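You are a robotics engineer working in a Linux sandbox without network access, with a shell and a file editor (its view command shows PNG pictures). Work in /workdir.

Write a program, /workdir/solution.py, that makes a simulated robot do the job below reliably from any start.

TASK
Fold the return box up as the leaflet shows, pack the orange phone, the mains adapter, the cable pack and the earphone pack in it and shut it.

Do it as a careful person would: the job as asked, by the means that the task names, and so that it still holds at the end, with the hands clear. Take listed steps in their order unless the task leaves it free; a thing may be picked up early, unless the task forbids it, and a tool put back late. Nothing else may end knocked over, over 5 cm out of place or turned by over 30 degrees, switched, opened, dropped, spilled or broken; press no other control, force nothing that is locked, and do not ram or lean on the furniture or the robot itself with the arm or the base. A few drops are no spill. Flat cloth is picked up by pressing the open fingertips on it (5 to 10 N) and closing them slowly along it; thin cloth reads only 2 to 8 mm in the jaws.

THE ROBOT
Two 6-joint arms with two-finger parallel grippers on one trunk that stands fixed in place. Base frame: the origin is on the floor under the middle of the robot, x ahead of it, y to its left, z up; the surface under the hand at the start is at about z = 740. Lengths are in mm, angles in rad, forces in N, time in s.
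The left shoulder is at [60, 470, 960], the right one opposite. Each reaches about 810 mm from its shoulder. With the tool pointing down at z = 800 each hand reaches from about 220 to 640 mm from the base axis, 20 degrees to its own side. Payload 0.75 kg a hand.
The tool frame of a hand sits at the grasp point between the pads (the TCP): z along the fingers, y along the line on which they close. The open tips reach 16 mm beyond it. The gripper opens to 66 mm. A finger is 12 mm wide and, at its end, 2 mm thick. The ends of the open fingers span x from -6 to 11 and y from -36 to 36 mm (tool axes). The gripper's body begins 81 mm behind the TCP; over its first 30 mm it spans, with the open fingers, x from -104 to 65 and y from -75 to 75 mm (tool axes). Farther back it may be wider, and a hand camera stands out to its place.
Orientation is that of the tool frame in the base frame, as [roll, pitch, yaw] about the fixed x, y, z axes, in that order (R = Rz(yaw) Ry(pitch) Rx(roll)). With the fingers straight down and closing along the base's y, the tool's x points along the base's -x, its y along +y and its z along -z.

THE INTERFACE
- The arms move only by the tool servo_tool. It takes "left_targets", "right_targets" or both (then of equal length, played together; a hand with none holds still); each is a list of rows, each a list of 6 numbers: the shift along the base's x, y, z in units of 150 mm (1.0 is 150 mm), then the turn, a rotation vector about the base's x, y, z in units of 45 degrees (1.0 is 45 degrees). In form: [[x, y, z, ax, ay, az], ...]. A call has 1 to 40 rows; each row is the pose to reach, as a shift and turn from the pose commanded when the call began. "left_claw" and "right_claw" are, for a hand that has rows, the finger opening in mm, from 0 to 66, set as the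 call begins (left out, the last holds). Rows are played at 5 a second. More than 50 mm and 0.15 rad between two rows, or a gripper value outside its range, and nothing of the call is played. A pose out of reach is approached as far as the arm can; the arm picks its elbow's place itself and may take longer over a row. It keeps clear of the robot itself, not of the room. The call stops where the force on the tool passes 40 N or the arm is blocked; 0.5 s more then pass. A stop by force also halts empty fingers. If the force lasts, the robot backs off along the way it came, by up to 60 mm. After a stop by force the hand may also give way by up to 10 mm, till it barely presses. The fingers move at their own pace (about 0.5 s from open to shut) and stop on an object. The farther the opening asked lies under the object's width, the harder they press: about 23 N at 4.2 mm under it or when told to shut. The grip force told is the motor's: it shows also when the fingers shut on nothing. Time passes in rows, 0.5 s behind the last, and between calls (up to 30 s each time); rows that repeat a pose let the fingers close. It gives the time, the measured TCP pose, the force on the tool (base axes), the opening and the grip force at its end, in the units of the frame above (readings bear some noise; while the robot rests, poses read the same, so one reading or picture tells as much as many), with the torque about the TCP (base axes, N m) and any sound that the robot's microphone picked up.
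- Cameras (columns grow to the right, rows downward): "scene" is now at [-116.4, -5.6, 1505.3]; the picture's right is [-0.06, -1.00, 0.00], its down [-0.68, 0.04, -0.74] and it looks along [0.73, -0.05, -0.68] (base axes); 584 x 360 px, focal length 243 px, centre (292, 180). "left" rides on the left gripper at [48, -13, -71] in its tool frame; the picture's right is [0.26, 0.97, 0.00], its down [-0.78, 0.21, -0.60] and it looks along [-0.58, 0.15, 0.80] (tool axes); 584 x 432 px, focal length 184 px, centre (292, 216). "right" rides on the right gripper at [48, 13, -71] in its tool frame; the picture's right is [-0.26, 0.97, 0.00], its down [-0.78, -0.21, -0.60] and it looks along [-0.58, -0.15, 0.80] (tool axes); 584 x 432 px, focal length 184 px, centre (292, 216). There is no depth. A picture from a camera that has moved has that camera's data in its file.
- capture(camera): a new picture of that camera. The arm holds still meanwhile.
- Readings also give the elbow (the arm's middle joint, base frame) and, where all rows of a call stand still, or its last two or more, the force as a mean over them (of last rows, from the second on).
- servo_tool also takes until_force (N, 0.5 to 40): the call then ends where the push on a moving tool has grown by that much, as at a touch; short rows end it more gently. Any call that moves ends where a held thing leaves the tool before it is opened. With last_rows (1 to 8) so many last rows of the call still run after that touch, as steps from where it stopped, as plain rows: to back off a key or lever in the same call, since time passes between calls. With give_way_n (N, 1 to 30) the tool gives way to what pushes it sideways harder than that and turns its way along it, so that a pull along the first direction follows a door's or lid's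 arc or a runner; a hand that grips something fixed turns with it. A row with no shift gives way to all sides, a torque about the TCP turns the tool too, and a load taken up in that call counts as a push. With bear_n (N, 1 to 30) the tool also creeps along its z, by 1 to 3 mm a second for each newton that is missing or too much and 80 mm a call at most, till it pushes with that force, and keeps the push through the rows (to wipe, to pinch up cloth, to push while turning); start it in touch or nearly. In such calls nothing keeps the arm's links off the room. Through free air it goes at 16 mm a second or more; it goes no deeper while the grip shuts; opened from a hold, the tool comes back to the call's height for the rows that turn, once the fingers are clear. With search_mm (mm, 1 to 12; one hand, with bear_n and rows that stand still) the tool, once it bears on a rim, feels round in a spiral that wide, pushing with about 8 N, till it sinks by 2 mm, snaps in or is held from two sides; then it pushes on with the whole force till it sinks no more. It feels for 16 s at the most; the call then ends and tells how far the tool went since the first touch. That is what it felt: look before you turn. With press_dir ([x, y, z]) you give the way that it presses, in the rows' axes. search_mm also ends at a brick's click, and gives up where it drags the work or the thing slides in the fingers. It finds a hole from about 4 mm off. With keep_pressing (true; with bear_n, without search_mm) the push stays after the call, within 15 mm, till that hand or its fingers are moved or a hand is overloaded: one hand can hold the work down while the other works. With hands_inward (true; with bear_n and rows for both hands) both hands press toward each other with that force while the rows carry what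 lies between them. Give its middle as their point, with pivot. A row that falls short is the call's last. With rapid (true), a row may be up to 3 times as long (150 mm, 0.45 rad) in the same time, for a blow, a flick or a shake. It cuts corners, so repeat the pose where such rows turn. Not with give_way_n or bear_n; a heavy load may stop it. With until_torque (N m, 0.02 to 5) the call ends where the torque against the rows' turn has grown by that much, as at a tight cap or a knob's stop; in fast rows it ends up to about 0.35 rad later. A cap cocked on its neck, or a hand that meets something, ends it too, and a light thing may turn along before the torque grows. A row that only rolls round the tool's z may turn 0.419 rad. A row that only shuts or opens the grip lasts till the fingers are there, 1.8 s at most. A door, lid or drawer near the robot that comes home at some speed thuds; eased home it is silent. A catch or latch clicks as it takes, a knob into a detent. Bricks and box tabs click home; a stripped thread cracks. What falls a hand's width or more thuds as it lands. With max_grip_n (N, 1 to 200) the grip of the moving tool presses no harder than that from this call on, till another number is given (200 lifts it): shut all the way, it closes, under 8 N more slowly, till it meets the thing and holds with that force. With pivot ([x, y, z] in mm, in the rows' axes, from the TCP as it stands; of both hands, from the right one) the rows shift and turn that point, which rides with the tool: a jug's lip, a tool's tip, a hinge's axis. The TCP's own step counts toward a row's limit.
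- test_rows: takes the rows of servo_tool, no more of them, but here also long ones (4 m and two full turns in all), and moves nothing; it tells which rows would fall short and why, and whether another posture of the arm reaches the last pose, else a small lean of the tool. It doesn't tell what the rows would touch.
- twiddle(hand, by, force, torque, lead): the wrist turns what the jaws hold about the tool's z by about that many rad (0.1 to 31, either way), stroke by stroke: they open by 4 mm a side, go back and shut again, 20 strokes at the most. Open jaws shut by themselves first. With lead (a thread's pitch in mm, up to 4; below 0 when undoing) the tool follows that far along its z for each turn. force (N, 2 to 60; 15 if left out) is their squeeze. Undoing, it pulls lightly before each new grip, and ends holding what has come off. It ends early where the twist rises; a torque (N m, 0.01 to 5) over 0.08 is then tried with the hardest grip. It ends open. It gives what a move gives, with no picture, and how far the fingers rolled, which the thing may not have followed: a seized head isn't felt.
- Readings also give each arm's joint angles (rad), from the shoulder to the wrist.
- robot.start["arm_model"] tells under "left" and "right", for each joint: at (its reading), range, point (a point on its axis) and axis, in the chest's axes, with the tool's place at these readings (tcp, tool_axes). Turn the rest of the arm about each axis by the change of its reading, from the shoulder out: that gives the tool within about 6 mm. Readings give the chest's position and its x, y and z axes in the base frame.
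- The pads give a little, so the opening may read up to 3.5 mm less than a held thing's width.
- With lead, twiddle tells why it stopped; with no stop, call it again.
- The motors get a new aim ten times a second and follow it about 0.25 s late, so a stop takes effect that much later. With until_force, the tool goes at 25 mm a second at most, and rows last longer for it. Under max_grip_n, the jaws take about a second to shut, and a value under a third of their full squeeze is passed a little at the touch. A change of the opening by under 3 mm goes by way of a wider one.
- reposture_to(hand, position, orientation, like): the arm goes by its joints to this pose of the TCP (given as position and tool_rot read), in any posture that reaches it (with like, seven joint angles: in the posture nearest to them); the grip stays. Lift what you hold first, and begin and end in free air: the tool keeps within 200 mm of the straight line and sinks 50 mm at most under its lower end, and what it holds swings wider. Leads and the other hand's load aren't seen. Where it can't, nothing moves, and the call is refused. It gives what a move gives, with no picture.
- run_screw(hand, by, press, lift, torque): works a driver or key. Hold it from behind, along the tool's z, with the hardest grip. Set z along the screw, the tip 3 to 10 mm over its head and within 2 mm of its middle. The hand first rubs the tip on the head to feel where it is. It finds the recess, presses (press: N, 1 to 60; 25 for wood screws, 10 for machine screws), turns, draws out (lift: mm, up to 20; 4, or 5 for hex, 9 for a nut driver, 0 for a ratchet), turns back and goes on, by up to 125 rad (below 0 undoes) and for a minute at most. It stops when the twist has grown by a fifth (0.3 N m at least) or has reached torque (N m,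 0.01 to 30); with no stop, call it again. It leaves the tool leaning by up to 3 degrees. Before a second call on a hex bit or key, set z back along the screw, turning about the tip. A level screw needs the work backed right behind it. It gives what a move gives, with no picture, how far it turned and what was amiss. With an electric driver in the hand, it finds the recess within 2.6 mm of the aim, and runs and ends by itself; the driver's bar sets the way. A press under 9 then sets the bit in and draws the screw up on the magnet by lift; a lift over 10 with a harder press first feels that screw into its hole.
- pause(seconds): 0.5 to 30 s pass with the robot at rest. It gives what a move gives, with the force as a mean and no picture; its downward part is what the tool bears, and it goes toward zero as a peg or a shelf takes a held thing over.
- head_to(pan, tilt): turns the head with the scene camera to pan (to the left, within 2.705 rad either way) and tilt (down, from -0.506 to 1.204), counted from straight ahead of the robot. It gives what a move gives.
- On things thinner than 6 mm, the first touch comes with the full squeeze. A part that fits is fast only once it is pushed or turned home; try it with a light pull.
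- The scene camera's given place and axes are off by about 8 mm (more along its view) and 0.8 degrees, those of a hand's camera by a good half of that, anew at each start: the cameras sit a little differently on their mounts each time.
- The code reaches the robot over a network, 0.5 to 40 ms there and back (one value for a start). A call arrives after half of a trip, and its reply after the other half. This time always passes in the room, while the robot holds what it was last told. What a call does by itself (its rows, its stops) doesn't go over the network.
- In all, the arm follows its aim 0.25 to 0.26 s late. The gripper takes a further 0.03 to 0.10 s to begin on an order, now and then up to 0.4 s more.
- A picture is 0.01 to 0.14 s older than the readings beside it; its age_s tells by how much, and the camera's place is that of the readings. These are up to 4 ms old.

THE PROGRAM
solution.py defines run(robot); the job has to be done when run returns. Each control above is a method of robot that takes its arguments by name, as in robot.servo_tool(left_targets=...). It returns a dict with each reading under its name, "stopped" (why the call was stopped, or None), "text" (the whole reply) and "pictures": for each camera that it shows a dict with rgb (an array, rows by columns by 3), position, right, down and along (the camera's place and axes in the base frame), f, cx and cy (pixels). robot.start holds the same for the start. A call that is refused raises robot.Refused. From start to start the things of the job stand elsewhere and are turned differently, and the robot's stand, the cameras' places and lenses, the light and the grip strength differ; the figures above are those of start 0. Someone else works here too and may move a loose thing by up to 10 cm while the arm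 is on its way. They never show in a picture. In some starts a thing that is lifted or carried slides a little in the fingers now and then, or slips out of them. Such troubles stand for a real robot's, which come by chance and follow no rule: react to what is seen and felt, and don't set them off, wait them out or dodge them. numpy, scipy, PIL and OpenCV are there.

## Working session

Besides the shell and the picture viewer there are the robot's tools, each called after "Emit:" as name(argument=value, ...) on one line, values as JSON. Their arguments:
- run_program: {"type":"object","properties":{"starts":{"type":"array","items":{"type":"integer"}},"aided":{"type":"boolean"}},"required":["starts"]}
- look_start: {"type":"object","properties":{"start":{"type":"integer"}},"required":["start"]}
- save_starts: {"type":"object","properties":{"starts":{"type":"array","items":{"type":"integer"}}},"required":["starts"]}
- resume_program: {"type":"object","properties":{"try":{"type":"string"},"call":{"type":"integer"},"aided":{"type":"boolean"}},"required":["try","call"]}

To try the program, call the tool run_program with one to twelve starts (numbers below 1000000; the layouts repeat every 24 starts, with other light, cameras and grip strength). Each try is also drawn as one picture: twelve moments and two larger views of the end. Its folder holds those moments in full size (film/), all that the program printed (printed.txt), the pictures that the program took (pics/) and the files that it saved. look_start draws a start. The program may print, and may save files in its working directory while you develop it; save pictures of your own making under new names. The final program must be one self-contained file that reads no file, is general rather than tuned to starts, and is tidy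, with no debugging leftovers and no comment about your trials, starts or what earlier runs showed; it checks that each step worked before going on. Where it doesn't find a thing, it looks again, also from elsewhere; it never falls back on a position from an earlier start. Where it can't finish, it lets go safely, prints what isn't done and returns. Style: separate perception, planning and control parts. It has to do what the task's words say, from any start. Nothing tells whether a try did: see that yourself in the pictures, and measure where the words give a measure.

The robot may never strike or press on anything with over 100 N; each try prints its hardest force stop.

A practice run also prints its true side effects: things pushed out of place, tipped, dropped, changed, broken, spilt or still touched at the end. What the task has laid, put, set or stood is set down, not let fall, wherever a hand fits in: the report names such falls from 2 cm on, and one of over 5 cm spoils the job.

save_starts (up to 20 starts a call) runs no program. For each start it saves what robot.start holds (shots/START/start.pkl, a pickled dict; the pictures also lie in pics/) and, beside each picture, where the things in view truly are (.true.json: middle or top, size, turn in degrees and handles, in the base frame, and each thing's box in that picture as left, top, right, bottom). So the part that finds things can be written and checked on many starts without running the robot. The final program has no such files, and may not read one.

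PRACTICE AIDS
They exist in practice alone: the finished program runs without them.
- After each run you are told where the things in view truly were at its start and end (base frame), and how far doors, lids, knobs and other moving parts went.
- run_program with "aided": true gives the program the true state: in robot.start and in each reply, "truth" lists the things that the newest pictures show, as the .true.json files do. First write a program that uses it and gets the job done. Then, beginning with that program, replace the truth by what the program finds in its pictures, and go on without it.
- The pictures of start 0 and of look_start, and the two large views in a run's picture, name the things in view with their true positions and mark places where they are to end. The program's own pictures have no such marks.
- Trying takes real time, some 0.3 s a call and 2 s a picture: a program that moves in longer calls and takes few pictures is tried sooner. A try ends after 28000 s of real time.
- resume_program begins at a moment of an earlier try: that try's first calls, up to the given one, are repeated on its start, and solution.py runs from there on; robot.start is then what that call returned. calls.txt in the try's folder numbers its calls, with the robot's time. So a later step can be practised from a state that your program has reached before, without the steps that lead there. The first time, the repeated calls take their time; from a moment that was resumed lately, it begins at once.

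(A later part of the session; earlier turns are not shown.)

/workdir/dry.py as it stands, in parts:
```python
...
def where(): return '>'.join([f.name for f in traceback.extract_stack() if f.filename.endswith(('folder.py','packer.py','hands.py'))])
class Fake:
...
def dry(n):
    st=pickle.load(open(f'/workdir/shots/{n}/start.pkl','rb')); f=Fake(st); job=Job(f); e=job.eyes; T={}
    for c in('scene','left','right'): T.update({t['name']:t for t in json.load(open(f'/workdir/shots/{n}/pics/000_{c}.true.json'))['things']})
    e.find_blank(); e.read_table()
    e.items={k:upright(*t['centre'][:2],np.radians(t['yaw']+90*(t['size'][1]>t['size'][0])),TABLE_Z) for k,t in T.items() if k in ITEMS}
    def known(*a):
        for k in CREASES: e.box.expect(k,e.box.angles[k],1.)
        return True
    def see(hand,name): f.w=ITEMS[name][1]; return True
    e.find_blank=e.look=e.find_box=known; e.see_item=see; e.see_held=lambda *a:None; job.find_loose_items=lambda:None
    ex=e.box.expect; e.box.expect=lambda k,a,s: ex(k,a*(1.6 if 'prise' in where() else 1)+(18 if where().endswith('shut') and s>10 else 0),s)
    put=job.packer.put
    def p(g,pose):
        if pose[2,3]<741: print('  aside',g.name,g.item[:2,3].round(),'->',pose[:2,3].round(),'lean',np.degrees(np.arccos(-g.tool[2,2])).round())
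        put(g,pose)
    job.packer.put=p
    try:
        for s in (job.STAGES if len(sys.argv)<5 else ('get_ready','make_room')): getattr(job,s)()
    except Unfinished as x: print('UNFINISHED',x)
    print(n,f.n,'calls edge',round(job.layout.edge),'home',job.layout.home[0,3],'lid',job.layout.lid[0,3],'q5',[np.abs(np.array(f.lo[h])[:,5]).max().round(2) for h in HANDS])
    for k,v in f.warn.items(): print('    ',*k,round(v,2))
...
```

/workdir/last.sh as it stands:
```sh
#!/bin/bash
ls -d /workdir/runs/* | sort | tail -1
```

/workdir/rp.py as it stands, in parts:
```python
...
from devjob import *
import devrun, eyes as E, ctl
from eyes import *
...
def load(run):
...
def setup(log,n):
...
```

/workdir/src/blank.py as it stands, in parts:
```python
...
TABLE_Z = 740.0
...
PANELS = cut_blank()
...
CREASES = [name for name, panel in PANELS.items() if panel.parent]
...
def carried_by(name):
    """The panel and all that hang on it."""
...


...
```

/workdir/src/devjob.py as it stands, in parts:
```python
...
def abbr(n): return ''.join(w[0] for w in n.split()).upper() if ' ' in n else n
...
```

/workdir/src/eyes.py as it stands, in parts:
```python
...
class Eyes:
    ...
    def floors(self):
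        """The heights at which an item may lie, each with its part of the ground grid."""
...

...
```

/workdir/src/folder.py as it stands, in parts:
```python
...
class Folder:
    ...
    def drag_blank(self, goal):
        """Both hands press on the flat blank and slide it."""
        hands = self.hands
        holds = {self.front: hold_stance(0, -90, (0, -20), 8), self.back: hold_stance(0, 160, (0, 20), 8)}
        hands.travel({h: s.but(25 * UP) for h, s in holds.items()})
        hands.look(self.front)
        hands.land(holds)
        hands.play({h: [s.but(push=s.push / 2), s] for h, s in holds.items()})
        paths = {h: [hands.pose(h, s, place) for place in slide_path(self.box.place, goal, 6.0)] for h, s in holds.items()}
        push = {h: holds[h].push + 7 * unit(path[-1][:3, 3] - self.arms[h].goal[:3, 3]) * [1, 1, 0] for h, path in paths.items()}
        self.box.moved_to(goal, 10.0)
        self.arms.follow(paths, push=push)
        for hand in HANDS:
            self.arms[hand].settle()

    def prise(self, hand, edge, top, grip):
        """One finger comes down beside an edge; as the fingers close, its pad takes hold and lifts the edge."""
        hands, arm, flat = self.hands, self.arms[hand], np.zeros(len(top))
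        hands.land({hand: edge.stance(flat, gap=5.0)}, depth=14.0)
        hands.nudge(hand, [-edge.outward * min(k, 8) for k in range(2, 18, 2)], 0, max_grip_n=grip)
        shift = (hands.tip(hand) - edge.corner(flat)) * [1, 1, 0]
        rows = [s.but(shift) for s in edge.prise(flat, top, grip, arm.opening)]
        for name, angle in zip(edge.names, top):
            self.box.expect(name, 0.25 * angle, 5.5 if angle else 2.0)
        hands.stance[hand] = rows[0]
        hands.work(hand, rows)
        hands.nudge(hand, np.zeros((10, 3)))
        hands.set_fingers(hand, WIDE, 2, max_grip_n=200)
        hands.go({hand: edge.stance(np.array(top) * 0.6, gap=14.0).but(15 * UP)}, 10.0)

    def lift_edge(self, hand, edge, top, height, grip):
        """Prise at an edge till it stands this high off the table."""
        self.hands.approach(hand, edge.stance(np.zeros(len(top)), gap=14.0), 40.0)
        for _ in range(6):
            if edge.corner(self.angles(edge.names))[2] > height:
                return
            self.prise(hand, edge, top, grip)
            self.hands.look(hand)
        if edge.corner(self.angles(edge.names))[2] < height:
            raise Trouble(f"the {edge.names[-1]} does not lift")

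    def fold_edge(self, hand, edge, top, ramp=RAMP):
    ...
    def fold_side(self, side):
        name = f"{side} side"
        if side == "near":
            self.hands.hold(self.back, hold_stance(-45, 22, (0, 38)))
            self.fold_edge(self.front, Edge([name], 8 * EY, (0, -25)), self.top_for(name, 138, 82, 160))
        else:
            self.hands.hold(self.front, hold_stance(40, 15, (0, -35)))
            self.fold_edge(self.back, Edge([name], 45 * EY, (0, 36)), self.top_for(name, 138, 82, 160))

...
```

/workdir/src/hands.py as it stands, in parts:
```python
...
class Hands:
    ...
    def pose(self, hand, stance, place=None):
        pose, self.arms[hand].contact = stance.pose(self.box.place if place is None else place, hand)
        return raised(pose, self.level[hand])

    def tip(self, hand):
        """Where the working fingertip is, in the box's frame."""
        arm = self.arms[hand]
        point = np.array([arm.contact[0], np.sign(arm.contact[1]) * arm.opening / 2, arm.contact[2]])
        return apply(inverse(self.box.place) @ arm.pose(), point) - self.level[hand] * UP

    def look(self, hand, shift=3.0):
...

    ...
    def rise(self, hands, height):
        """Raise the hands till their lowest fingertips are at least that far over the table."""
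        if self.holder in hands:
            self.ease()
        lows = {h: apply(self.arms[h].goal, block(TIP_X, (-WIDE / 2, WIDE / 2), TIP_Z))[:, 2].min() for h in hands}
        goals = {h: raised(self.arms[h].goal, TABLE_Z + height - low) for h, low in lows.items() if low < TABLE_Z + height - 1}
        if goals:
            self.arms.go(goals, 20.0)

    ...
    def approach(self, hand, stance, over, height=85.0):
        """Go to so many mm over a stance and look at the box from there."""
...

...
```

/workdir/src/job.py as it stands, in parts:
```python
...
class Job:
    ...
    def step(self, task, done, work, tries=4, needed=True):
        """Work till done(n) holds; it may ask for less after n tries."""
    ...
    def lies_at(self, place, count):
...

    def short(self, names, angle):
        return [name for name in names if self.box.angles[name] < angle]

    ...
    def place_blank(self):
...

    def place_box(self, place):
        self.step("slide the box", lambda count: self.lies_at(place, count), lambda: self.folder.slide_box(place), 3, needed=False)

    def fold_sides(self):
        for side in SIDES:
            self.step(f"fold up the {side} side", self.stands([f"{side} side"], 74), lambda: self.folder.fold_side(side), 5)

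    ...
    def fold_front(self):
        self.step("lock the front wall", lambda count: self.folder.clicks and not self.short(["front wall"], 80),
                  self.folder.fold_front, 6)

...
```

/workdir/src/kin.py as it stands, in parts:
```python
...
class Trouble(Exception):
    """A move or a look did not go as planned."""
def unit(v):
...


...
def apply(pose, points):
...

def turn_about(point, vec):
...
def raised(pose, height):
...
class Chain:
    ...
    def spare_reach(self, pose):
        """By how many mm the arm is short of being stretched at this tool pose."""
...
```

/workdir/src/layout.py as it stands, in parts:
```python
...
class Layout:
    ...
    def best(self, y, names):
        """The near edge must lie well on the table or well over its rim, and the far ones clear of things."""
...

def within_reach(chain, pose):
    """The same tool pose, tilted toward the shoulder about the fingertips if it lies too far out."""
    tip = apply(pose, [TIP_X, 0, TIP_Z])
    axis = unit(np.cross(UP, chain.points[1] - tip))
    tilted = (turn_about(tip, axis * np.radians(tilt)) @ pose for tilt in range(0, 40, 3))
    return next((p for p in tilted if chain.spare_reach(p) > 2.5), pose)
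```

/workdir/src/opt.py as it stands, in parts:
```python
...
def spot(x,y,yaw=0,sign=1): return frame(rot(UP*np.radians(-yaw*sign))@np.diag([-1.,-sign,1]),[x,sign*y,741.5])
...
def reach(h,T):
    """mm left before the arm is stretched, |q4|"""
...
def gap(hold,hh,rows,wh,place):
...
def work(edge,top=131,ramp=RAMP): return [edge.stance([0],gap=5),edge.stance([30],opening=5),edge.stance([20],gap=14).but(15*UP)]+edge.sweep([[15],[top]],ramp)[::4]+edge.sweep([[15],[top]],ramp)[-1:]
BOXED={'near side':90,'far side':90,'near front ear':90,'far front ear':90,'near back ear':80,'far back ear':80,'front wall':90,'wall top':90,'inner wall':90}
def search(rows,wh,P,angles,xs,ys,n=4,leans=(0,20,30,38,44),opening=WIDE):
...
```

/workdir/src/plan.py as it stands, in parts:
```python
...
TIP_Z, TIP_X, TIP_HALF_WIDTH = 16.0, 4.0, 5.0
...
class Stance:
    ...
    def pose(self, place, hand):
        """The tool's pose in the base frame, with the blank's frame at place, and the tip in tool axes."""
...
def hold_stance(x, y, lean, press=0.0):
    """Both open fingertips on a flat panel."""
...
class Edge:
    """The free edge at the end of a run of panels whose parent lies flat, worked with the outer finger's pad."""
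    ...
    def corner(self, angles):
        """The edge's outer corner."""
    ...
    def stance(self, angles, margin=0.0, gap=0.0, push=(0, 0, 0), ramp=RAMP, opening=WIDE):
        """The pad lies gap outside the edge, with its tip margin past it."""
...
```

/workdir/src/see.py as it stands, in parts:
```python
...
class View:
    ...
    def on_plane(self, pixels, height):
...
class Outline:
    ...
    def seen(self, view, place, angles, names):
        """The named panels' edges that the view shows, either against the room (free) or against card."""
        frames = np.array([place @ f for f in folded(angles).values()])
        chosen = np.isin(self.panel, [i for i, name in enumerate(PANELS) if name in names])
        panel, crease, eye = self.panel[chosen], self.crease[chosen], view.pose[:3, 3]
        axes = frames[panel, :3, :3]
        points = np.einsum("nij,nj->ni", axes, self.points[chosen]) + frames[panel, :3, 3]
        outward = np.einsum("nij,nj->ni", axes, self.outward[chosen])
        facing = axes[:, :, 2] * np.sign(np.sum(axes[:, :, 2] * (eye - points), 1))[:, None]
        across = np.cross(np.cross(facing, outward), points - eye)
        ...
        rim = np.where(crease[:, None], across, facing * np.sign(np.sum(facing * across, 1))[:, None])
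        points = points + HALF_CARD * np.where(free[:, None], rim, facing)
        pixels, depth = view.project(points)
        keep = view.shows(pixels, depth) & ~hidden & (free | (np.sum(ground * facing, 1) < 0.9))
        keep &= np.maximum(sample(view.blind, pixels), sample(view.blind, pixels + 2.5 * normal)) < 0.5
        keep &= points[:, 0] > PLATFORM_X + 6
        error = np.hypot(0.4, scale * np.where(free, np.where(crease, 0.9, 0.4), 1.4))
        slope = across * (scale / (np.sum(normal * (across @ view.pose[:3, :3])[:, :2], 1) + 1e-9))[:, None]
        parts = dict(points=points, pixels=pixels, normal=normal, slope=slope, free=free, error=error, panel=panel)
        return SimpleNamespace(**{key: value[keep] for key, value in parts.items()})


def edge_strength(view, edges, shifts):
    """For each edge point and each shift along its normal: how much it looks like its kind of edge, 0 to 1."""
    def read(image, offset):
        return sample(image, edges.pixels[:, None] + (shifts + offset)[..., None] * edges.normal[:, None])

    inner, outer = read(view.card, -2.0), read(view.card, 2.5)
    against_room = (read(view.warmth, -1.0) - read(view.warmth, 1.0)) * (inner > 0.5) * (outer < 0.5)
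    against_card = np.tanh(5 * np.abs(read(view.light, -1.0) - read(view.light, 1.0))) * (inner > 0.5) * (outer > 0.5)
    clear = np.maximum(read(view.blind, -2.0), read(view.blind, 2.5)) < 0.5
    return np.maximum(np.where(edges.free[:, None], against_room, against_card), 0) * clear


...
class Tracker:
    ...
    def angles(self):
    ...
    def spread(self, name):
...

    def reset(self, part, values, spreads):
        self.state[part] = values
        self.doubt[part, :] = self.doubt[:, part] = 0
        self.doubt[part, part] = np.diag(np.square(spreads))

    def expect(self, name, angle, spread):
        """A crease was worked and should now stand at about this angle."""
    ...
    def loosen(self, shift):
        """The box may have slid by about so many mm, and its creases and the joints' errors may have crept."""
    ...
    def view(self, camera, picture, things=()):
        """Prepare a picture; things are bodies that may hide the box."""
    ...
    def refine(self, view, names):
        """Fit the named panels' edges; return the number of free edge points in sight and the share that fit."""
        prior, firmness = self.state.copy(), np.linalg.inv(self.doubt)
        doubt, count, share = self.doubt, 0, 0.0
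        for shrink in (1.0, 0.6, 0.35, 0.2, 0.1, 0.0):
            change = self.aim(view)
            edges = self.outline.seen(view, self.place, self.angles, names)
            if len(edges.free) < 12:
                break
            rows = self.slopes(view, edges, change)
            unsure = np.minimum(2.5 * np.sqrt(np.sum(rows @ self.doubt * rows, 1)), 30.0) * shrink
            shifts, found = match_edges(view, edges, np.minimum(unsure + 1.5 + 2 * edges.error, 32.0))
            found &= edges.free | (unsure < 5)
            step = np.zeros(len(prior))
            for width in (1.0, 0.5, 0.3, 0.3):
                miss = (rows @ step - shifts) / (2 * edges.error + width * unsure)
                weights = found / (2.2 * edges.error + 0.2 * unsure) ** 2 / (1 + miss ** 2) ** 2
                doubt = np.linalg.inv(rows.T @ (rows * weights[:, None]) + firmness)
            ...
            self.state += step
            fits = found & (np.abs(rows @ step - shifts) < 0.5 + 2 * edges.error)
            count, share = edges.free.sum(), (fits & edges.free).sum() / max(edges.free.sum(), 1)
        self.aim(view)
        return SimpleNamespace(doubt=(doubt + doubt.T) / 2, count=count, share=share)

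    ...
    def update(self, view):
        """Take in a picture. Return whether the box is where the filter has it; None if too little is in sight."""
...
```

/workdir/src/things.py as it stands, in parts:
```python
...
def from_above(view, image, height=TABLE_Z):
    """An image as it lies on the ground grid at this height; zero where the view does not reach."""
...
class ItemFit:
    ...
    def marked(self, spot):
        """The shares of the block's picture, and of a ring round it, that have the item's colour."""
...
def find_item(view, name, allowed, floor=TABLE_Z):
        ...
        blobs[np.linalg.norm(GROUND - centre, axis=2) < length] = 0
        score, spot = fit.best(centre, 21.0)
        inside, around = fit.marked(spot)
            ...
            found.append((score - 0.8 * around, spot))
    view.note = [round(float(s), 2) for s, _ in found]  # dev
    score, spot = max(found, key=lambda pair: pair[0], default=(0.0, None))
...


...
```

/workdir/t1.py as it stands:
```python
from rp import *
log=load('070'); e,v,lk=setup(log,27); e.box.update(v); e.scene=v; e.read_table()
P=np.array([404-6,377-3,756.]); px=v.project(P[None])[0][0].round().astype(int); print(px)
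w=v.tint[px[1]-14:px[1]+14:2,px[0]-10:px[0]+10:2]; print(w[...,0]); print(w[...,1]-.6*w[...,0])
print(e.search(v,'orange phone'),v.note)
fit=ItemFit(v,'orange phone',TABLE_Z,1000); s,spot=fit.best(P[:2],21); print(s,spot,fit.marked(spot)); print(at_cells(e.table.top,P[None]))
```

```bash
cd /workdir && sed -i 's/^import devrun, eyes as E, ctl/import eyes as E, ctl/' rp.py && sed -i '/^w=v.tint/d' t1.py && python t1.py
```

```text
[191 207]
False []
1.1488849 [398.38 368.75   0.46] [np.float32(0.29711553), np.float32(0.0)]
[1.]
```

```bash
cd /workdir && cat >> t1.py <<'EOF'
cells=e.table.top; length=108
marks = from_above(v, fit.mark, 748)
blobs = cv2.GaussianBlur(marks, (0, 0), 0.25 * length / CELL) - cv2.GaussianBlur(marks, (0, 0), 0.7 * length / CELL)
blobs*=cells
for _ in range(5):
    c=GROUND[np.unravel_index(blobs.argmax(), blobs.shape)]; print(c,blobs.max()); s,spot=fit.best(c,21.); print(s,spot,fit.marked(spot)); blobs[np.linalg.norm(GROUND - c, axis=2) < length] = 0
print(e.floors()[0][1].sum(), (e.floors()[0][1]&True&~np.any([],0)).sum())
EOF
python t1.py
```

```text
[191 207]
False []
1.1488849 [398.38 368.75   0.46] [np.float32(0.29711553), np.float32(0.0)]
[1.]
[362. 356.] 0.15578455
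0.88103026 [388.81 366.31   0.45] [np.float32(0.29166672), np.float32(0.0)]
[ 746. -168.] 0.051137276
0.82397354 [ 746.19 -163.12    3.  ] [np.float32(0.06112239), np.float32(0.0)]
[770.  44.] 0.049476795
0.9822491 [758.94  47.56   1.73] [np.float32(0.047195483), np.float32(0.0006568647)]
[462. 400.] 0.03231912
0.52597964 [441.   393.34   0.56] [np.float32(0.14685844), np.float32(0.016037848)]
[246. -12.] 0.0010911027
0.63186496 [236.81 -38.25   1.61] [np.float32(0.0012059862), np.float32(0.00043889545)]
33496 33496
```

```bash
cd /workdir && python - <<'EOF'
import re
p='src/see.py'; s=open(p).read()
s=s.replace('''        parts = dict(points=points, pixels=pixels, normal=normal, slope=slope, free=free, error=error, panel=panel)
''','''        plain = free & (np.abs(view.on_plane(pixels, TABLE_Z)[:, :2] - [410, 0]) < [150, 440]).all(1)
        parts = dict(points=points, pixels=pixels, normal=normal, slope=slope, free=free, plain=plain, error=error, panel=panel)
''')
s=s.replace('''"""The named panels' edges that the view shows, either against the room (free) or against card."""''','''"""The named panels' edges that the view shows, against card, the room (free) or the table (plain)."""''')
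s=s.replace('''    return np.maximum(np.where(edges.free[:, None], against_room, against_card), 0) * clear''','''    return np.maximum(against_room * edges.free[:, None], against_card * ~edges.plain[:, None]) * clear''')
s=s.replace('''            count, share = edges.free.sum(), (fits & edges.free).sum() / max(edges.free.sum(), 1)''','''            count = (edges.plain | fits & edges.free).sum()
            share = (fits & edges.free).sum() / max(count, 1)''')
open(p,'w').write(s)
p='src/things.py'; s=open(p).read()
s=s.replace("fit.best(centre, 21.0)","fit.best(centre, max(21.0, 0.38 * length))")
s=s.replace("    view.note = [round(float(s), 2) for s, _ in found]  # dev","    view.note = [round(float(s), 2) for s, _ in found] or getattr(view, 'note', '')  # dev")
open(p,'w').write(s)
EOF
python t1.py | head -3; python rp.py 070 180 177 147 103; cat src/clash.py
```

```text
[191 207]
True [1.15, 0.57]
1.1487254 [398.56 368.66   0.46] [np.float32(0.29711553), np.float32(0.0)]
180 True 46 0.87 None [431 -5 176.7] NS73 NFE73? NBE-1 FS74
    {'NS': (75, 1), 'NFE': (74, 1), 'FS': (75, 2)}
177 True 80 0.98 ('near front ear', np.float64(74.8112095338494), np.float64(9.482537365110867), np.float64(4.089696101021786)) [431 -5 176.6] NS73 NFE73 NBE-1 FS74?
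    {'NS': (74, 1), 'NFE': (74, 2), 'FS': (75, 2)}
147 True 60 0.97 ('far side', np.float64(72.8673323663148), np.float64(34.001668068026696), np.float64(-1.0)) [427 -5 176.5] NS78 NFE-1 NBE-1 FS74
    {'NS': (77, 3), 'FS': (74, 1)}
103 True 92 0.95 ('near side', np.float64(76.75508670138399), np.float64(15.87149309609931), np.float64(-1.0)) [426 -5 178.0] NS78 NFE-1 NBE-1
    {'NS': (78, 1)}
from plan import *
import cv2
def boxpts(x,y,z,n=12):
    g=[np.linspace(a,b,max(2,int(abs(b-a)/n)+1)) for a,b in (x,y,z)]
    return np.array(np.meshgrid(*g)).reshape(3,-1).T
BODY=np.r_[boxpts((-40,25),(-75,75),(-111,-81)),boxpts((-104,-40),(-30,30),(-155,-100)),boxpts((25,66),(-35,35),(-108,-72)),boxpts((-30,30),(-35,35),(-200,-111))]
def fingers(w,top=16):
    P=[]
    for z in np.arange(top,-75,-4):
        t=np.interp(z,[-70,-40,-20,-5,16],[29,22.5,14,8,2]); x0=np.interp(z,[-62,-40,16],[-32,-23,-1]); x1=np.interp(z,[-62,-40,16],[30,19,9]); g=(16-z)*.078
        for s in(1,-1):
            for y in(g,max(t,g+2)): P+=[(x,s*(w/2+y),z) for x in np.linspace(x0,x1,4)]
    return np.array(P)
def panel_gap(pts,angles):
    best=(1e9,'')
    for n,F in folded(angles).items():
        p=apply(inverse(F),pts); poly=PANELS[n].outline.astype('f4'); lo,hi=poly.min(0),poly.max(0)
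        d=np.linalg.norm(np.c_[np.maximum(np.maximum(lo-p[:,:2],p[:,:2]-hi),0),p[:,2]],axis=1).min()-1.5
        best=min(best,(round(d),n))
    return best
def hand_gap(T1,w1,T2,w2):
    from scipy.spatial import cKDTree
    return cKDTree(apply(T1,np.r_[BODY,fingers(w1)])).query(apply(T2,np.r_[BODY,fingers(w2)]))[0].min()
```

```bash
cd /workdir && cat > t2.py <<'EOF'
import sys; sys.path.insert(0,'/workdir/src')
from opt import *
P=spot(405,0)
e=Edge(['near side'],8*EY,(0,-25)); print('near',[gap(hold_stance(-45,22,(0,38)),'right',work(e,t),'left',P) for t in(138,150,160)])
e=Edge(['far side'],45*EY,(0,36)); print('far',[gap(hold_stance(40,15,(0,-35)),'left',work(e,t),'right',P) for t in(138,150,160)])
search(work(Edge(['near side'],8*EY,(0,-25)),150),'left',P,{},range(-60,61,20),range(0,130,20),3,leans=(30,38,44))
search(work(Edge(['far side'],45*EY,(0,36)),150),'right',P,{'near side':78},range(-60,61,20),range(-60,41,20),3,leans=(30,38,44))
P=spot(398,130); A={**BOXED,'near wing':95,'far wing':95}
e=Edge(["flap"], 0 * EY, (10, 0), 24.0); print('flap',gap(hold_stance(0,172,(0,-43)),'left',work(e,122,30.),'right',P))
search(work(e,125,30.),'right',P,A,range(-40,41,20),range(130,200,10),4,leans=(30,38,44))
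EOF
python t2.py
```

```text
near [4, 5, 3]
far [21, 20, 19]
    60 120 (0.0, 44.0) Y 59 (15, 'lid') 249 0.6
    60 120 (0.0, 38.0) Y 42 (18, 'lid') 241 0.51
    40 120 (0.0, 44.0) Y 59 (15, 'lid') 233 0.61
    20 -20 (0.0, -44.0) Y 49 (15, 'base') 156 0.54
    20 -40 (0.0, -38.0) Y 52 (18, 'base') 159 0.52
    20 -40 (0.0, -44.0) Y 67 (15, 'base') 169 0.56
flap 32
    0 170 (0.0, -44.0) Y 37 (8, 'far back ear') 104 0.54
    0 150 (0.0, -38.0) Y 40 (6, 'far back ear') 107 0.55
    0 160 (0.0, -38.0) Y 30 (9, 'far back ear') 100 0.56
    0 150 (0.0, -30.0) Y 18 (15, 'far back ear') 89 0.64
```

```bash
cd /workdir && cat > t2.py <<'EOF'
import sys; sys.path.insert(0,'/workdir/src')
from opt import *
P=spot(405,0)
e=Edge(['near side'],8*EY,(0,-25))
for H in ((-45,22,(0,38)),(-45,35,(0,38)),(-45,22,(0,44)),(-45,35,(0,42)),(-45,45,(0,42))): print(H,[gap(hold_stance(*H),'right',work(e,t),'left',P) for t in(138,160)],reach('right',hold_stance(*H).pose(P,'right')[0]))
EOF
python t2.py; sed -i 's/hold_stance(-45, 22, (0, 38))/hold_stance(-45, 32, (0, 42))/' src/folder.py
```

```text
(-45, 22, (0, 38)) [4, 3] (98, np.float64(0.65), True)
(-45, 35, (0, 38)) [11, 12] (106, np.float64(0.65), True)
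(-45, 22, (0, 44)) [11, 5] (108, np.float64(0.65), True)
(-45, 35, (0, 42)) [20, 17] (113, np.float64(0.65), True)
(-45, 45, (0, 42)) [29, 26] (119, np.float64(0.65), True)
```

Emit:
run_program(starts=[0], aided=true)

```text
start 0: the program ran to its end; ended at 531 s after 384 calls; force stops 2, the hardest at 40 N; side effects: none; picture: runs/071_start0/film.png
truly, at the start (base frame, mm): return box middle [408.0, 26.0, 741.0], turned 165.0 degrees; orange phone middle [404.0, 377.0, 748.0], turned 114.0 degrees; return box inside top [408.0, 24.0, 743.0], turned 165.0 degrees; mains adapter middle [635.0, 276.0, 751.0], turned 11.0 degrees; cable pack middle [383.0, -351.0, 750.0], turned -24.0 degrees; earphone pack middle [629.0, -350.0, 749.0], turned 174.0 degrees; return box right front ear middle [314.0, 154.0, 741.0], turned to -0.0 degrees (shut 90.0, open 0.0); return box right side middle [288.0, 57.0, 741.0], turned to 0.0 degrees (shut 90.0, open 0.0); return box front wall middle [433.0, 122.0, 741.0], turned to -0.0 degrees (shut 90.0, open 0.0); return box wall top middle [440.0, 149.0, 741.0], turned to -0.0 degrees (shut 90.0, open 0.0); return box inner wall middle [447.0, 175.0, 741.0], turned to -0.0 degrees (shut 90.0, open 0.0); return box lid middle [359.0, -160.0, 741.0], turned to -0.0 degrees (shut 90.0, open 0.0); return box right lid wing middle [249.0, -134.0, 741.0], turned to 0.0 degrees (shut 90.0, open 0.0); return box lid flap middle [337.0, -246.0, 741.0], turned to 0.0 degrees (shut 90.0, open 0.0); return box right back ear middle [264.0, -38.0, 741.0], turned to 0.0 degrees (shut 90.0, open 0.0); return box back wall middle [383.0, -70.0, 741.0], turned to -0.0 degrees (shut 90.0, open 0.0)
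truly, at the end (base frame, mm): return box middle [425.0, -11.0, 742.0], turned 170.0 degrees; return box inside top [424.0, -13.0, 743.0], turned 170.0 degrees; cable pack middle [334.0, -375.0, 750.0], turned -24.0 degrees; earphone pack middle [629.0, -350.0, 749.0], turned 174.0 degrees; return box lid flap middle [378.0, -289.0, 742.0], turned to 0.2 degrees (shut 90.0, open 0.0); return box lid middle [393.0, -201.0, 742.0], turned to 0.0 degrees (shut 90.0, open 0.0); return box right lid wing middle [281.0, -185.0, 742.0], turned to 0.2 degrees (shut 90.0, open 0.0); return box inner wall middle [450.0, 140.0, 742.0], turned to -0.0 degrees (shut 90.0, open 0.0); return box back wall middle [408.0, -109.0, 742.0], turned to -0.0 degrees (shut 90.0, open 0.0); return box right front ear middle [361.0, 79.0, 772.0], turned to 73.9 degrees (shut 90.0, open 0.0); return box wall top middle [446.0, 113.0, 742.0], turned to -0.1 degrees (shut 90.0, open 0.0); return box front wall middle [441.0, 86.0, 742.0], turned to 0.1 degrees (shut 90.0, open 0.0)
truly, parts that move: return box right front ear turns from 90 (shut) to 0 (open) degrees: -0 at the start, -1.8 to 129.2 on the way, 73.9 at the end; return box right side turns from 90 (shut) to 0 (open) degrees: 0 at the start, 0 to 135.3 on the way, 74.9 at the end; return box front wall turns from 90 (shut) to 0 (open) degrees: -0 at the start, -0 to 0.5 on the way, 0.1 at the end; return box wall top turns from 90 (shut) to 0 (open) degrees: -0 at the start, -0.1 to 0.1 on the way, -0.1 at the end; return box inner wall turns from 90 (shut) to 0 (open) degrees: -0 at the start, -0 to -0 on the way, -0 at the end; return box lid turns from 90 (shut) to 0 (open) degrees: -0 at the start, -0.3 to -0 on the way,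 0 at the end; return box right lid wing turns from 90 (shut) to 0 (open) degrees: 0 at the start, 0 to 0.3 on the way, 0.2 at the end; return box lid flap turns from 90 (shut) to 0 (open) degrees: 0 at the start, 0 to 0.3 on the way, 0.2 at the end
```

```bash
cd /workdir && tail -n +11 $(./last.sh)/out.txt | cut -c1-200
```

```text
  27s 180/0.97 e-5,-4,-0.0 
edge 245 home 412.0 lid 400.0
== get_ready call 27 clock 42 [408 26 165.4] 
- make room for the blank @27
  29r 34/1.00 e-8,-4,-0.0 pick
    item cable r [383, -351, 750] t0 e-7,-3,-0 [1.26]
  31r 25/0.92 e-8,-4,-0.1 pick
    item cable r [383, -351, 750] t0 e-7,-2,0 [1.24]
  42s 181/0.97 e-6,-4,-0.1 
== make_room call 42 clock 61 [408 26 165.4] 
- lay the blank straight @42
  45l 105/0.93 e-6,-2,-0.4 drag_blank
  59s 227/0.98 e-6,-2,0.1 
== place_blank call 59 clock 86 [420 1 178.6] 
- fold up the near side @59
  73l 99/0.94 e-7,-2,0.2 lift_edge
  91l 81/0.93 e-7,-1,0.1 NS9:9 lift_edge
  109l 88/0.65 e-6,-1,-0.1 NS45:8~6 lift_edge
  126l 93/0.67 e-7,-3,0.2 NS46:8~6 lift_edge
  !142 STOP stopped in row 1 (right hand): the force on the tool passed its limit at 40 N (the reading lift_edge>prise
  !! Trouble while trying to fold up the near side: stopped in row 1 (right hand): the force on the tool passed its limit at 40 N (the readings are from after the stop); the commanded pose is now the 
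  150s 223/0.96 e-4,-3,-0.1 NS46?:37 
- fold up the near side @150
  166l 67/0.81 e-8,-2,0.6 NS46:38 lift_edge
  174l 90/0.93 e-8,-2,0.3 NS78:79 fold_edge
  179s 261/0.99 e-6,-1,-0.1 
- fold up the far side @179
  194r 55/0.95 e-5,-0,-0.2 lift_edge
  210r 45/0.82 e-7,2,-1.1 FS36:7~3 lift_edge
  !218 STOP stopped in row 3 (right hand): the held thing left the tool; the commanded pose is now the lift_edge>prise
  !219 STOP stopped in row 3 (right hand): the held thing left the tool; the commanded pose is now the lift_edge>prise
  228r 43/0.65 e-12,4,-0.3 FS47:4 lift_edge
  !236 STOP stopped in row 3 (right hand): the held thing left the tool; the commanded pose is now the lift_edge>prise
  !243 STOP stopped in row 1 (left hand): the force on the tool passed its limit at 40 N (the readings lift_edge>prise
  !! Trouble while trying to fold up the far side: stopped in row 1 (left hand): the force on the tool passed its limit at 40 N (the readings are from after the stop); the commanded pose is now the me
  251s 255/0.98 e-8,-0,-0.0 FS49?:23 
- fold up the far side @251
  267r 43/0.77 e-13,5,-0.4 FS49:22 lift_edge
  274r 61/0.93 e-7,-2,-0.3 FS78:78 fold_edge
  279s 255/0.97 e-5,-2,0.1 
== fold_sides call 279 clock 393 [422 -14 170.3] NS78? NFE-1 NBE-1 FS78? FFE-1? FBE-1?
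- fold in the front ears @279
  299l 49/0.94 e-4,-2,0.1 swing_ears
  310l 83/0.98 e-5,-3,0.1 NS75:76 NFE74:74 swing_ears
  !! Trouble while trying to fold in the front ears: the left hand cannot reach [560.  73. 843.]
  318s 245/0.98 e-5,-2,-0.1 
- fold in the front ears @318
  !! Trouble while trying to fold in the front ears: the left hand cannot reach [560.  74. 843.]
  340s 248/0.97 e-5,-2,-0.1 
- fold in the front ears @340
  !! Trouble while trying to fold in the front ears: the left hand cannot reach [561.  75. 843.]
  362s 250/0.97 e-5,-1,-0.0 
- fold in the front ears @362
  !! Trouble while trying to fold in the front ears: the left hand cannot reach [562.  76. 843.]
  383s 250/0.98 e-5,-1,-0.0 
Traceback (most recent call last):
  File "/workdir/src/job.py", line 100, in fold_ears
    self.step("fold in the front ears", self.stands(front, 64), lambda: self.folder.fold_front_ears(self.short(front, 64)))
    ~~~~~~~~~^^^^^^^^^^^^^^^^^^^^^^^^^^^^^^^^^^^^^^^^^^^^^^^^^^^^^^^^^^^^^^^^^^^^^^^^^^^^^^^^^^^^^^^^^^^^^^^^^^^^^^^^^^^^^^
  File "/workdir/src/devrun.py", line 48, in step
    return _step(s,task,done,w,*a,**k)
  File "/workdir/src/job.py", line 41, in step
    raise Unfinished(f"could not {task}")
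job.Unfinished: could not fold in the front ears

END [425 -12 170.3] NS75? NFE74? NBE-1 FS78? FFE-1? FBE-1? ora[  86. -380.    6.] mai[-159. -319.   10.] cab[ 28. 373.   8.] ear[-258.  299.    8.]
```

```bash
cd /workdir && python - <<'EOF'
p='src/see.py'; s=open(p).read()
s=s.replace('''        doubt, count, share = self.doubt, 0, 0.0
''','''        doubt, count, share, panels = self.doubt, 0, 0.0, {}
''')
s=s.replace('''            share = (fits & edges.free).sum() / max(count, 1)
''','''            share = (fits & edges.free).sum() / max(count, 1)
            panels = {name: (edges.panel == index, edges.plain, fits) for index, name in enumerate(PANELS)}
''')
s=s.replace("count=count, share=share)","count=count, share=share, panels=panels)")
open(p,'w').write(s)
EOF
cat > t3.py <<'EOF'
from rp import *
log=load(sys.argv[1])
for lk in log[2]:
    if lk['n']<60: continue
    e,v,_=setup(log,lk['n']); b=e.box; b.loosen(lk.get('shift',3.)); r=b.update(v); T=lk['true'].angles; out=[]
    for n,(m,pl,f) in b.fit.panels.items():
        if n=='base' or m.sum()<5: continue
        err=b.angles[n]-T[n]; perr=max([abs(b.angles[k]-T[k]) for k in CREASES if n in carried_by(k)])
        if perr>4 or (m&f).sum()/m.sum()<.6: out.append(f"{abbr(n)}{'!' if perr>4 else ''} p{(m&pl&f).sum()}/{(m&pl).sum()} c{(m&~pl&f).sum()}/{(m&~pl).sum()}")
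    if out: print(lk['n'],lk['camera'][0],' | '.join(out))
EOF
python t3.py 071
```

```text
109 l NS! p0/14 c0/0 | NBE! p0/12 c0/0
126 l NS! p0/17 c0/1 | NBE! p0/10 c0/2
150 s FW p0/1 c5/8 | NS! p23/24 c23/25 | NFE! p13/15 c7/9 | NBE! p9/10 c13/13
166 l NS! p0/5 c22/22 | NBE! p1/7 c14/16
174 l BW p0/0 c4/8
210 r FS! p7/7 c13/13 | FFE! p1/7 c7/9
228 r IW p3/10 c0/0 | FS! p10/10 c9/9 | FFE! p0/7 c6/9
251 s FS! p0/1 c23/23 | FFE! p3/3 c11/11 | FBE! p13/13 c0/0
267 r IW p3/10 c0/0 | FS! p8/8 c13/13 | FFE! p1/4 c8/11
```

```bash
cd /workdir && python - <<'EOF'
p='src/see.py'; s=open(p).read()
s=s.replace("doubt, count, share, panels = self.doubt, 0, 0.0, {}","doubt, count, share = self.doubt, 0, 0.0")
s=s.replace('''            panels = {name: (edges.panel == index, edges.plain, fits) for index, name in enumerate(PANELS)}
''','')
s=s.replace(", panels=panels)",")")
open(p,'w').write(s)
p='src/folder.py'; s=open(p).read()
s=s.replace('''            self.box.expect(name, 0.25 * angle, 5.5 if angle else 2.0)
''','''            self.box.expect(name, 0.3 * angle, 20.0 if name == edge.names[-1] else 5.5)
''')
s=s.replace('''        self.hands.approach(hand, edge.stance(np.zeros(len(top)), gap=14.0), 40.0)
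        for _ in range(6):
            if edge.corner(self.angles(edge.names))[2] > height:
                return
            self.prise(hand, edge, top, grip)
            self.hands.look(hand)
        if edge.corner(self.angles(edge.names))[2] < height:
            raise Trouble(f"the {edge.names[-1]} does not lift")
''','''        for count in range(7):
            if not count or not self.box.knows(edge.names):
                self.hands.approach(hand, edge.stance(np.zeros(len(top)), gap=14.0), 55.0, 60.0)
            if not self.box.knows(edge.names):
                break
            if edge.corner(self.angles(edge.names))[2] > height:
                return
            if count < 6:
                self.prise(hand, edge, top, grip)
                self.hands.look(hand)
        raise Trouble(f"the {edge.names[-1]} is not seen to lift")
''')
s=s.replace("{self.front: hold_stance(0, -90, (0, -20), 8),","{self.front: hold_stance(0, -108, (0, -25), 8),")
open(p,'w').write(s)
p='src/see.py'; s=open(p).read()
s=s.replace('''    def reset(self, part''','''    def knows(self, names):
        return all(self.spread(name) < self.KNOWN for name in names)

    def reset(self, part''')
open(p,'w').write(s)
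p='src/layout.py'; s=open(p).read()
i=s.index("def within_reach")
s=s[:i]+'''def within_reach(chain, pose, point=(TIP_X, 0, TIP_Z)):
    """The same tool pose, tilted toward the shoulder about a point of the fingers if it lies too far out."""
    tip = apply(pose, point)
    axis = unit(np.cross(UP, chain.points[1] - tip))
    for _ in range(7):
        pose = turn_about(tip, axis * np.clip((4 - chain.spare_reach(pose)) / 200, 0, 0.1)) @ pose
    return pose
'''
open(p,'w').write(s)
p='src/hands.py'; s=open(p).read()
s=s.replace('''        pose, self.arms[hand].contact = stance.pose(self.box.place if place is None else place, hand)
        return raised(pose, self.level[hand])''','''        arm = self.arms[hand]
        pose, arm.contact = stance.pose(self.box.place if place is None else place, hand)
        return within_reach(arm.chain, raised(pose, self.level[hand]), arm.contact)''')
s=s.replace('''        goals = {h: raised(self.arms[h].goal, TABLE_Z + height - low) for h, low in lows.items() if low < TABLE_Z + height - 1}
''','''        goals = {h: within_reach(self.arms[h].chain, raised(self.arms[h].goal, TABLE_Z + height - low))
                 for h, low in lows.items() if low < TABLE_Z + height - 1}
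''')
open(p,'w').write(s)
p='src/job.py'; s=open(p).read()
s=s.replace('''        return [name for name in names if self.box.angles[name] < angle]''','''        return [name for name in names if self.box.angles[name] < angle]''')
s=s.replace('''    def place_box(self, place):''','''    def keep_blank(self):
        if not self.lies_at(self.layout.home, 4):
            self.place_blank()

    def place_box(self, place):''')
s=s.replace('''            self.step(f"fold up the {side} side"''','''            self.keep_blank()
            self.step(f"fold up the {side} side"''')
s=s.replace('''        self.step("fold in the front ears"''','''        self.keep_blank()
        self.step("fold in the front ears"''')
s=s.replace('''        self.step("lock the front wall"''','''        self.keep_blank()
        self.step("lock the front wall"''')
open(p,'w').write(s)
EOF
sed -i 's/print(n,f.n/print(n,f.n/' dry.py; python dry.py 0 | grep -v ' gap '
```

```text
  aside cable pack [ 383. -351.] -> [ 490. -388.] lean 8.0
0 596 calls edge 246 home 412.0 lid 400.0 q5 [np.float64(2.43), np.float64(2.6)]
```

Emit:
run_program(starts=[0,9], aided=true)

```text
start 0: the program ran to its end; ended at 833 s after 649 calls; force stops 3, the hardest at 40 N; side effects: none; picture: runs/072_start0/film.png
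truly, at the start (base frame, mm): return box middle [408.0, 26.0, 741.0], turned 165.0 degrees; orange phone middle [404.0, 377.0, 748.0], turned 114.0 degrees; return box inside top [408.0, 24.0, 743.0], turned 165.0 degrees; mains adapter middle [635.0, 276.0, 751.0], turned 11.0 degrees; cable pack middle [383.0, -351.0, 750.0], turned -24.0 degrees; earphone pack middle [629.0, -350.0, 749.0], turned 174.0 degrees; return box right front ear middle [314.0, 154.0, 741.0], turned to -0.0 degrees (shut 90.0, open 0.0); return box right side middle [288.0, 57.0, 741.0], turned to 0.0 degrees (shut 90.0, open 0.0); return box front wall middle [433.0, 122.0, 741.0], turned to -0.0 degrees (shut 90.0, open 0.0); return box wall top middle [440.0, 149.0, 741.0], turned to -0.0 degrees (shut 90.0, open 0.0); return box inner wall middle [447.0, 175.0, 741.0], turned to -0.0 degrees (shut 90.0, open 0.0); return box lid middle [359.0, -160.0, 741.0], turned to -0.0 degrees (shut 90.0, open 0.0); return box right lid wing middle [249.0, -134.0, 741.0], turned to 0.0 degrees (shut 90.0, open 0.0); return box lid flap middle [337.0, -246.0, 741.0], turned to 0.0 degrees (shut 90.0, open 0.0); return box right back ear middle [264.0, -38.0, 741.0], turned to 0.0 degrees (shut 90.0, open 0.0); return box back wall middle [383.0, -70.0, 741.0], turned to -0.0 degrees (shut 90.0, open 0.0)
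truly, at the end (base frame, mm): return box middle [439.0, -12.0, 741.0], turned 175.0 degrees; orange phone middle [404.0, 377.0, 748.0], turned 114.0 degrees; return box inside top [439.0, -13.0, 743.0], turned 175.0 degrees; mains adapter middle [635.0, 276.0, 751.0], turned 11.0 degrees; cable pack middle [343.0, -383.0, 750.0], turned -24.0 degrees; earphone pack middle [629.0, -350.0, 749.0], turned 174.0 degrees; return box lid flap middle [413.0, -292.0, 742.0], turned to 0.1 degrees (shut 90.0, open 0.0); return box right lid wing middle [308.0, -196.0, 742.0], turned to 0.1 degrees (shut 90.0, open 0.0); return box lid middle [421.0, -203.0, 742.0], turned to -0.0 degrees (shut 90.0, open 0.0); return box left lid wing middle [533.0, -217.0, 742.0], turned to 0.2 degrees (shut 90.0, open 0.0); return box right back ear middle [347.0, -74.0, 776.0], turned to 90.2 degrees (shut 90.0, open 0.0); return box back wall middle [430.0, -110.0, 742.0], turned to 0.0 degrees (shut 90.0, open 0.0); return box wall top middle [449.0, 105.0, 756.0], turned to 155.4 degrees (shut 90.0, open 0.0); return box right front ear middle [361.0, 67.0, 777.0], turned to 89.3 degrees (shut 90.0, open 0.0); return box front wall middle [448.0, 86.0, 748.0], turned to 16.1 degrees (shut 90.0, open 0.0); return box left back ear middle [518.0, -90.0, 776.0], turned to 90.2 degrees (shut 90.0, open 0.0)
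truly, parts that move: return box right front ear turns from 90 (shut) to 0 (open) degrees: -0 at the start, -0.3 to 159.1 on the way, 89.3 at the end; return box right side turns from 90 (shut) to 0 (open) degrees: 0 at the start, 0 to 134.3 on the way, 62.7 at the end; return box front wall turns from 90 (shut) to 0 (open) degrees: -0 at the start, -0.6 to 91.4 on the way, 16.1 at the end; return box wall top turns from 90 (shut) to 0 (open) degrees: -0 at the start, -0 to 157.5 on the way, 155.4 at the end; return box inner wall turns from 90 (shut) to 0 (open) degrees: -0 at the start, -1.5 to 22.1 on the way, 20.9 at the end; return box lid turns from 90 (shut) to 0 (open) degrees: -0 at the start, -0.2 to 0.1 on the way, -0 at the end; return box right lid wing turns from 90 (shut) to 0 (open) degrees: 0 at the start, 0 to 0.2 on the way, 0.1 at the end; return box lid flap turns from 90 (shut) to 0 (open) degrees: 0 at the start, 0 to 0.2 on the way, 0.1 at the end

start 9: the program ran to its end; ended at 707 s after 516 calls; force stops 2, the hardest at 40 N; side effects: none; picture: runs/072_start9/film.png
truly, at the start (base frame, mm): return box middle [463.0, -105.0, 741.0], turned 2.0 degrees; orange phone middle [497.0, 301.0, 748.0], turned 38.0 degrees; return box inside top [463.0, -103.0, 743.0], turned 2.0 degrees; mains adapter middle [315.0, 342.0, 751.0], turned 132.0 degrees; cable pack middle [650.0, -376.0, 750.0], turned 33.0 degrees; earphone pack middle [321.0, -376.0, 749.0], turned -45.0 degrees; return box left lid wing middle [343.0, 87.0, 741.0], turned to 0.0 degrees (shut 90.0, open 0.0); return box left back ear middle [336.0, -11.0, 741.0], turned to 0.0 degrees (shut 90.0, open 0.0); return box lid middle [456.0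, 88.0, 741.0], turned to 0.0 degrees (shut 90.0, open 0.0); return box lid flap middle [453.0, 177.0, 741.0], turned to 0.0 degrees (shut 90.0, open 0.0); return box back wall middle [460.0, -6.0, 741.0], turned to -0.0 degrees (shut 90.0, open 0.0); return box left side middle [340.0, -109.0, 741.0], turned to 0.0 degrees (shut 90.0, open 0.0); return box left front ear middle [343.0, -209.0, 741.0], turned to -0.0 degrees (shut 90.0, open 0.0); return box right lid wing middle [569.0, 95.0, 741.0], turned to 0.0 degrees (shut 90.0, open 0.0); return box wall top middle [468.0, -231.0, 741.0], turned to -0.0 degrees (shut 90.0, open 0.0); return box front wall middle [467.0, -203.0, 741.0], turned to -0.0 degrees (shut 90.0, open 0.0)
truly, at the end (base frame, mm): return box middle [406.0, 46.0, 741.0], turned 3.0 degrees; return box inside top [406.0, 48.0, 743.0], turned 3.0 degrees; cable pack middle [650.0, -376.0, 750.0], turned 33.0 degrees; earphone pack middle [321.0, -376.0, 749.0], turned -45.0 degrees; return box lid middle [394.0, 238.0, 742.0], turned to -0.0 degrees (shut 90.0, open 0.0); return box back wall middle [400.0, 145.0, 742.0], turned to 0.0 degrees (shut 90.0, open 0.0); return box left back ear middle [325.0, 112.0, 771.0], turned to 89.7 degrees (shut 90.0, open 0.0); return box right back ear middle [480.0, 121.0, 772.0], turned to 91.1 degrees (shut 90.0, open 0.0); return box inner wall middle [412.0, -56.0, 802.0], turned to 5.0 degrees (shut 90.0, open 0.0); return box wall top middle [412.0, -64.0, 776.0], turned to 64.0 degrees (shut 90.0, open 0.0); return box left side middle [302.0, 40.0, 766.0], turned to 78.4 degrees (shut 90.0, open 0.0); return box left front ear middle [334.0, -37.0, 771.0], turned to 73.1 degrees (shut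 90.0, open 0.0)
truly, parts that move: return box left lid wing turns from 90 (shut) to 0 (open) degrees: 0 at the start, 0 to 0.2 on the way, 0.1 at the end; return box left back ear turns from 90 (shut) to 0 (open) degrees: 0 at the start, -4.1 to 156.2 on the way, 89.7 at the end; return box lid turns from 90 (shut) to 0 (open) degrees: 0 at the start, -0.3 to 0.1 on the way, -0 at the end; return box lid flap turns from 90 (shut) to 0 (open) degrees: 0 at the start, 0 to 0.2 on the way, 0.2 at the end; return box back wall turns from 90 (shut) to 0 (open) degrees: -0 at the start, -1.1 to 1.2 on the way, 0 at the end; return box left side turns from 90 (shut) to 0 (open) degrees: 0 at the start, 0 to 136.6 on the way, 78.4 at the end; return box left front ear turns from 90 (shut) to 0 (open) degrees: -0 at the start, -4.2 to 127.5 on the way, 73.1 at the end; return box right lid wing turns from 90 (shut) to 0 (open) degrees: 0 at the start, 0 to 0.2 on the way, 0.1 at the end
```

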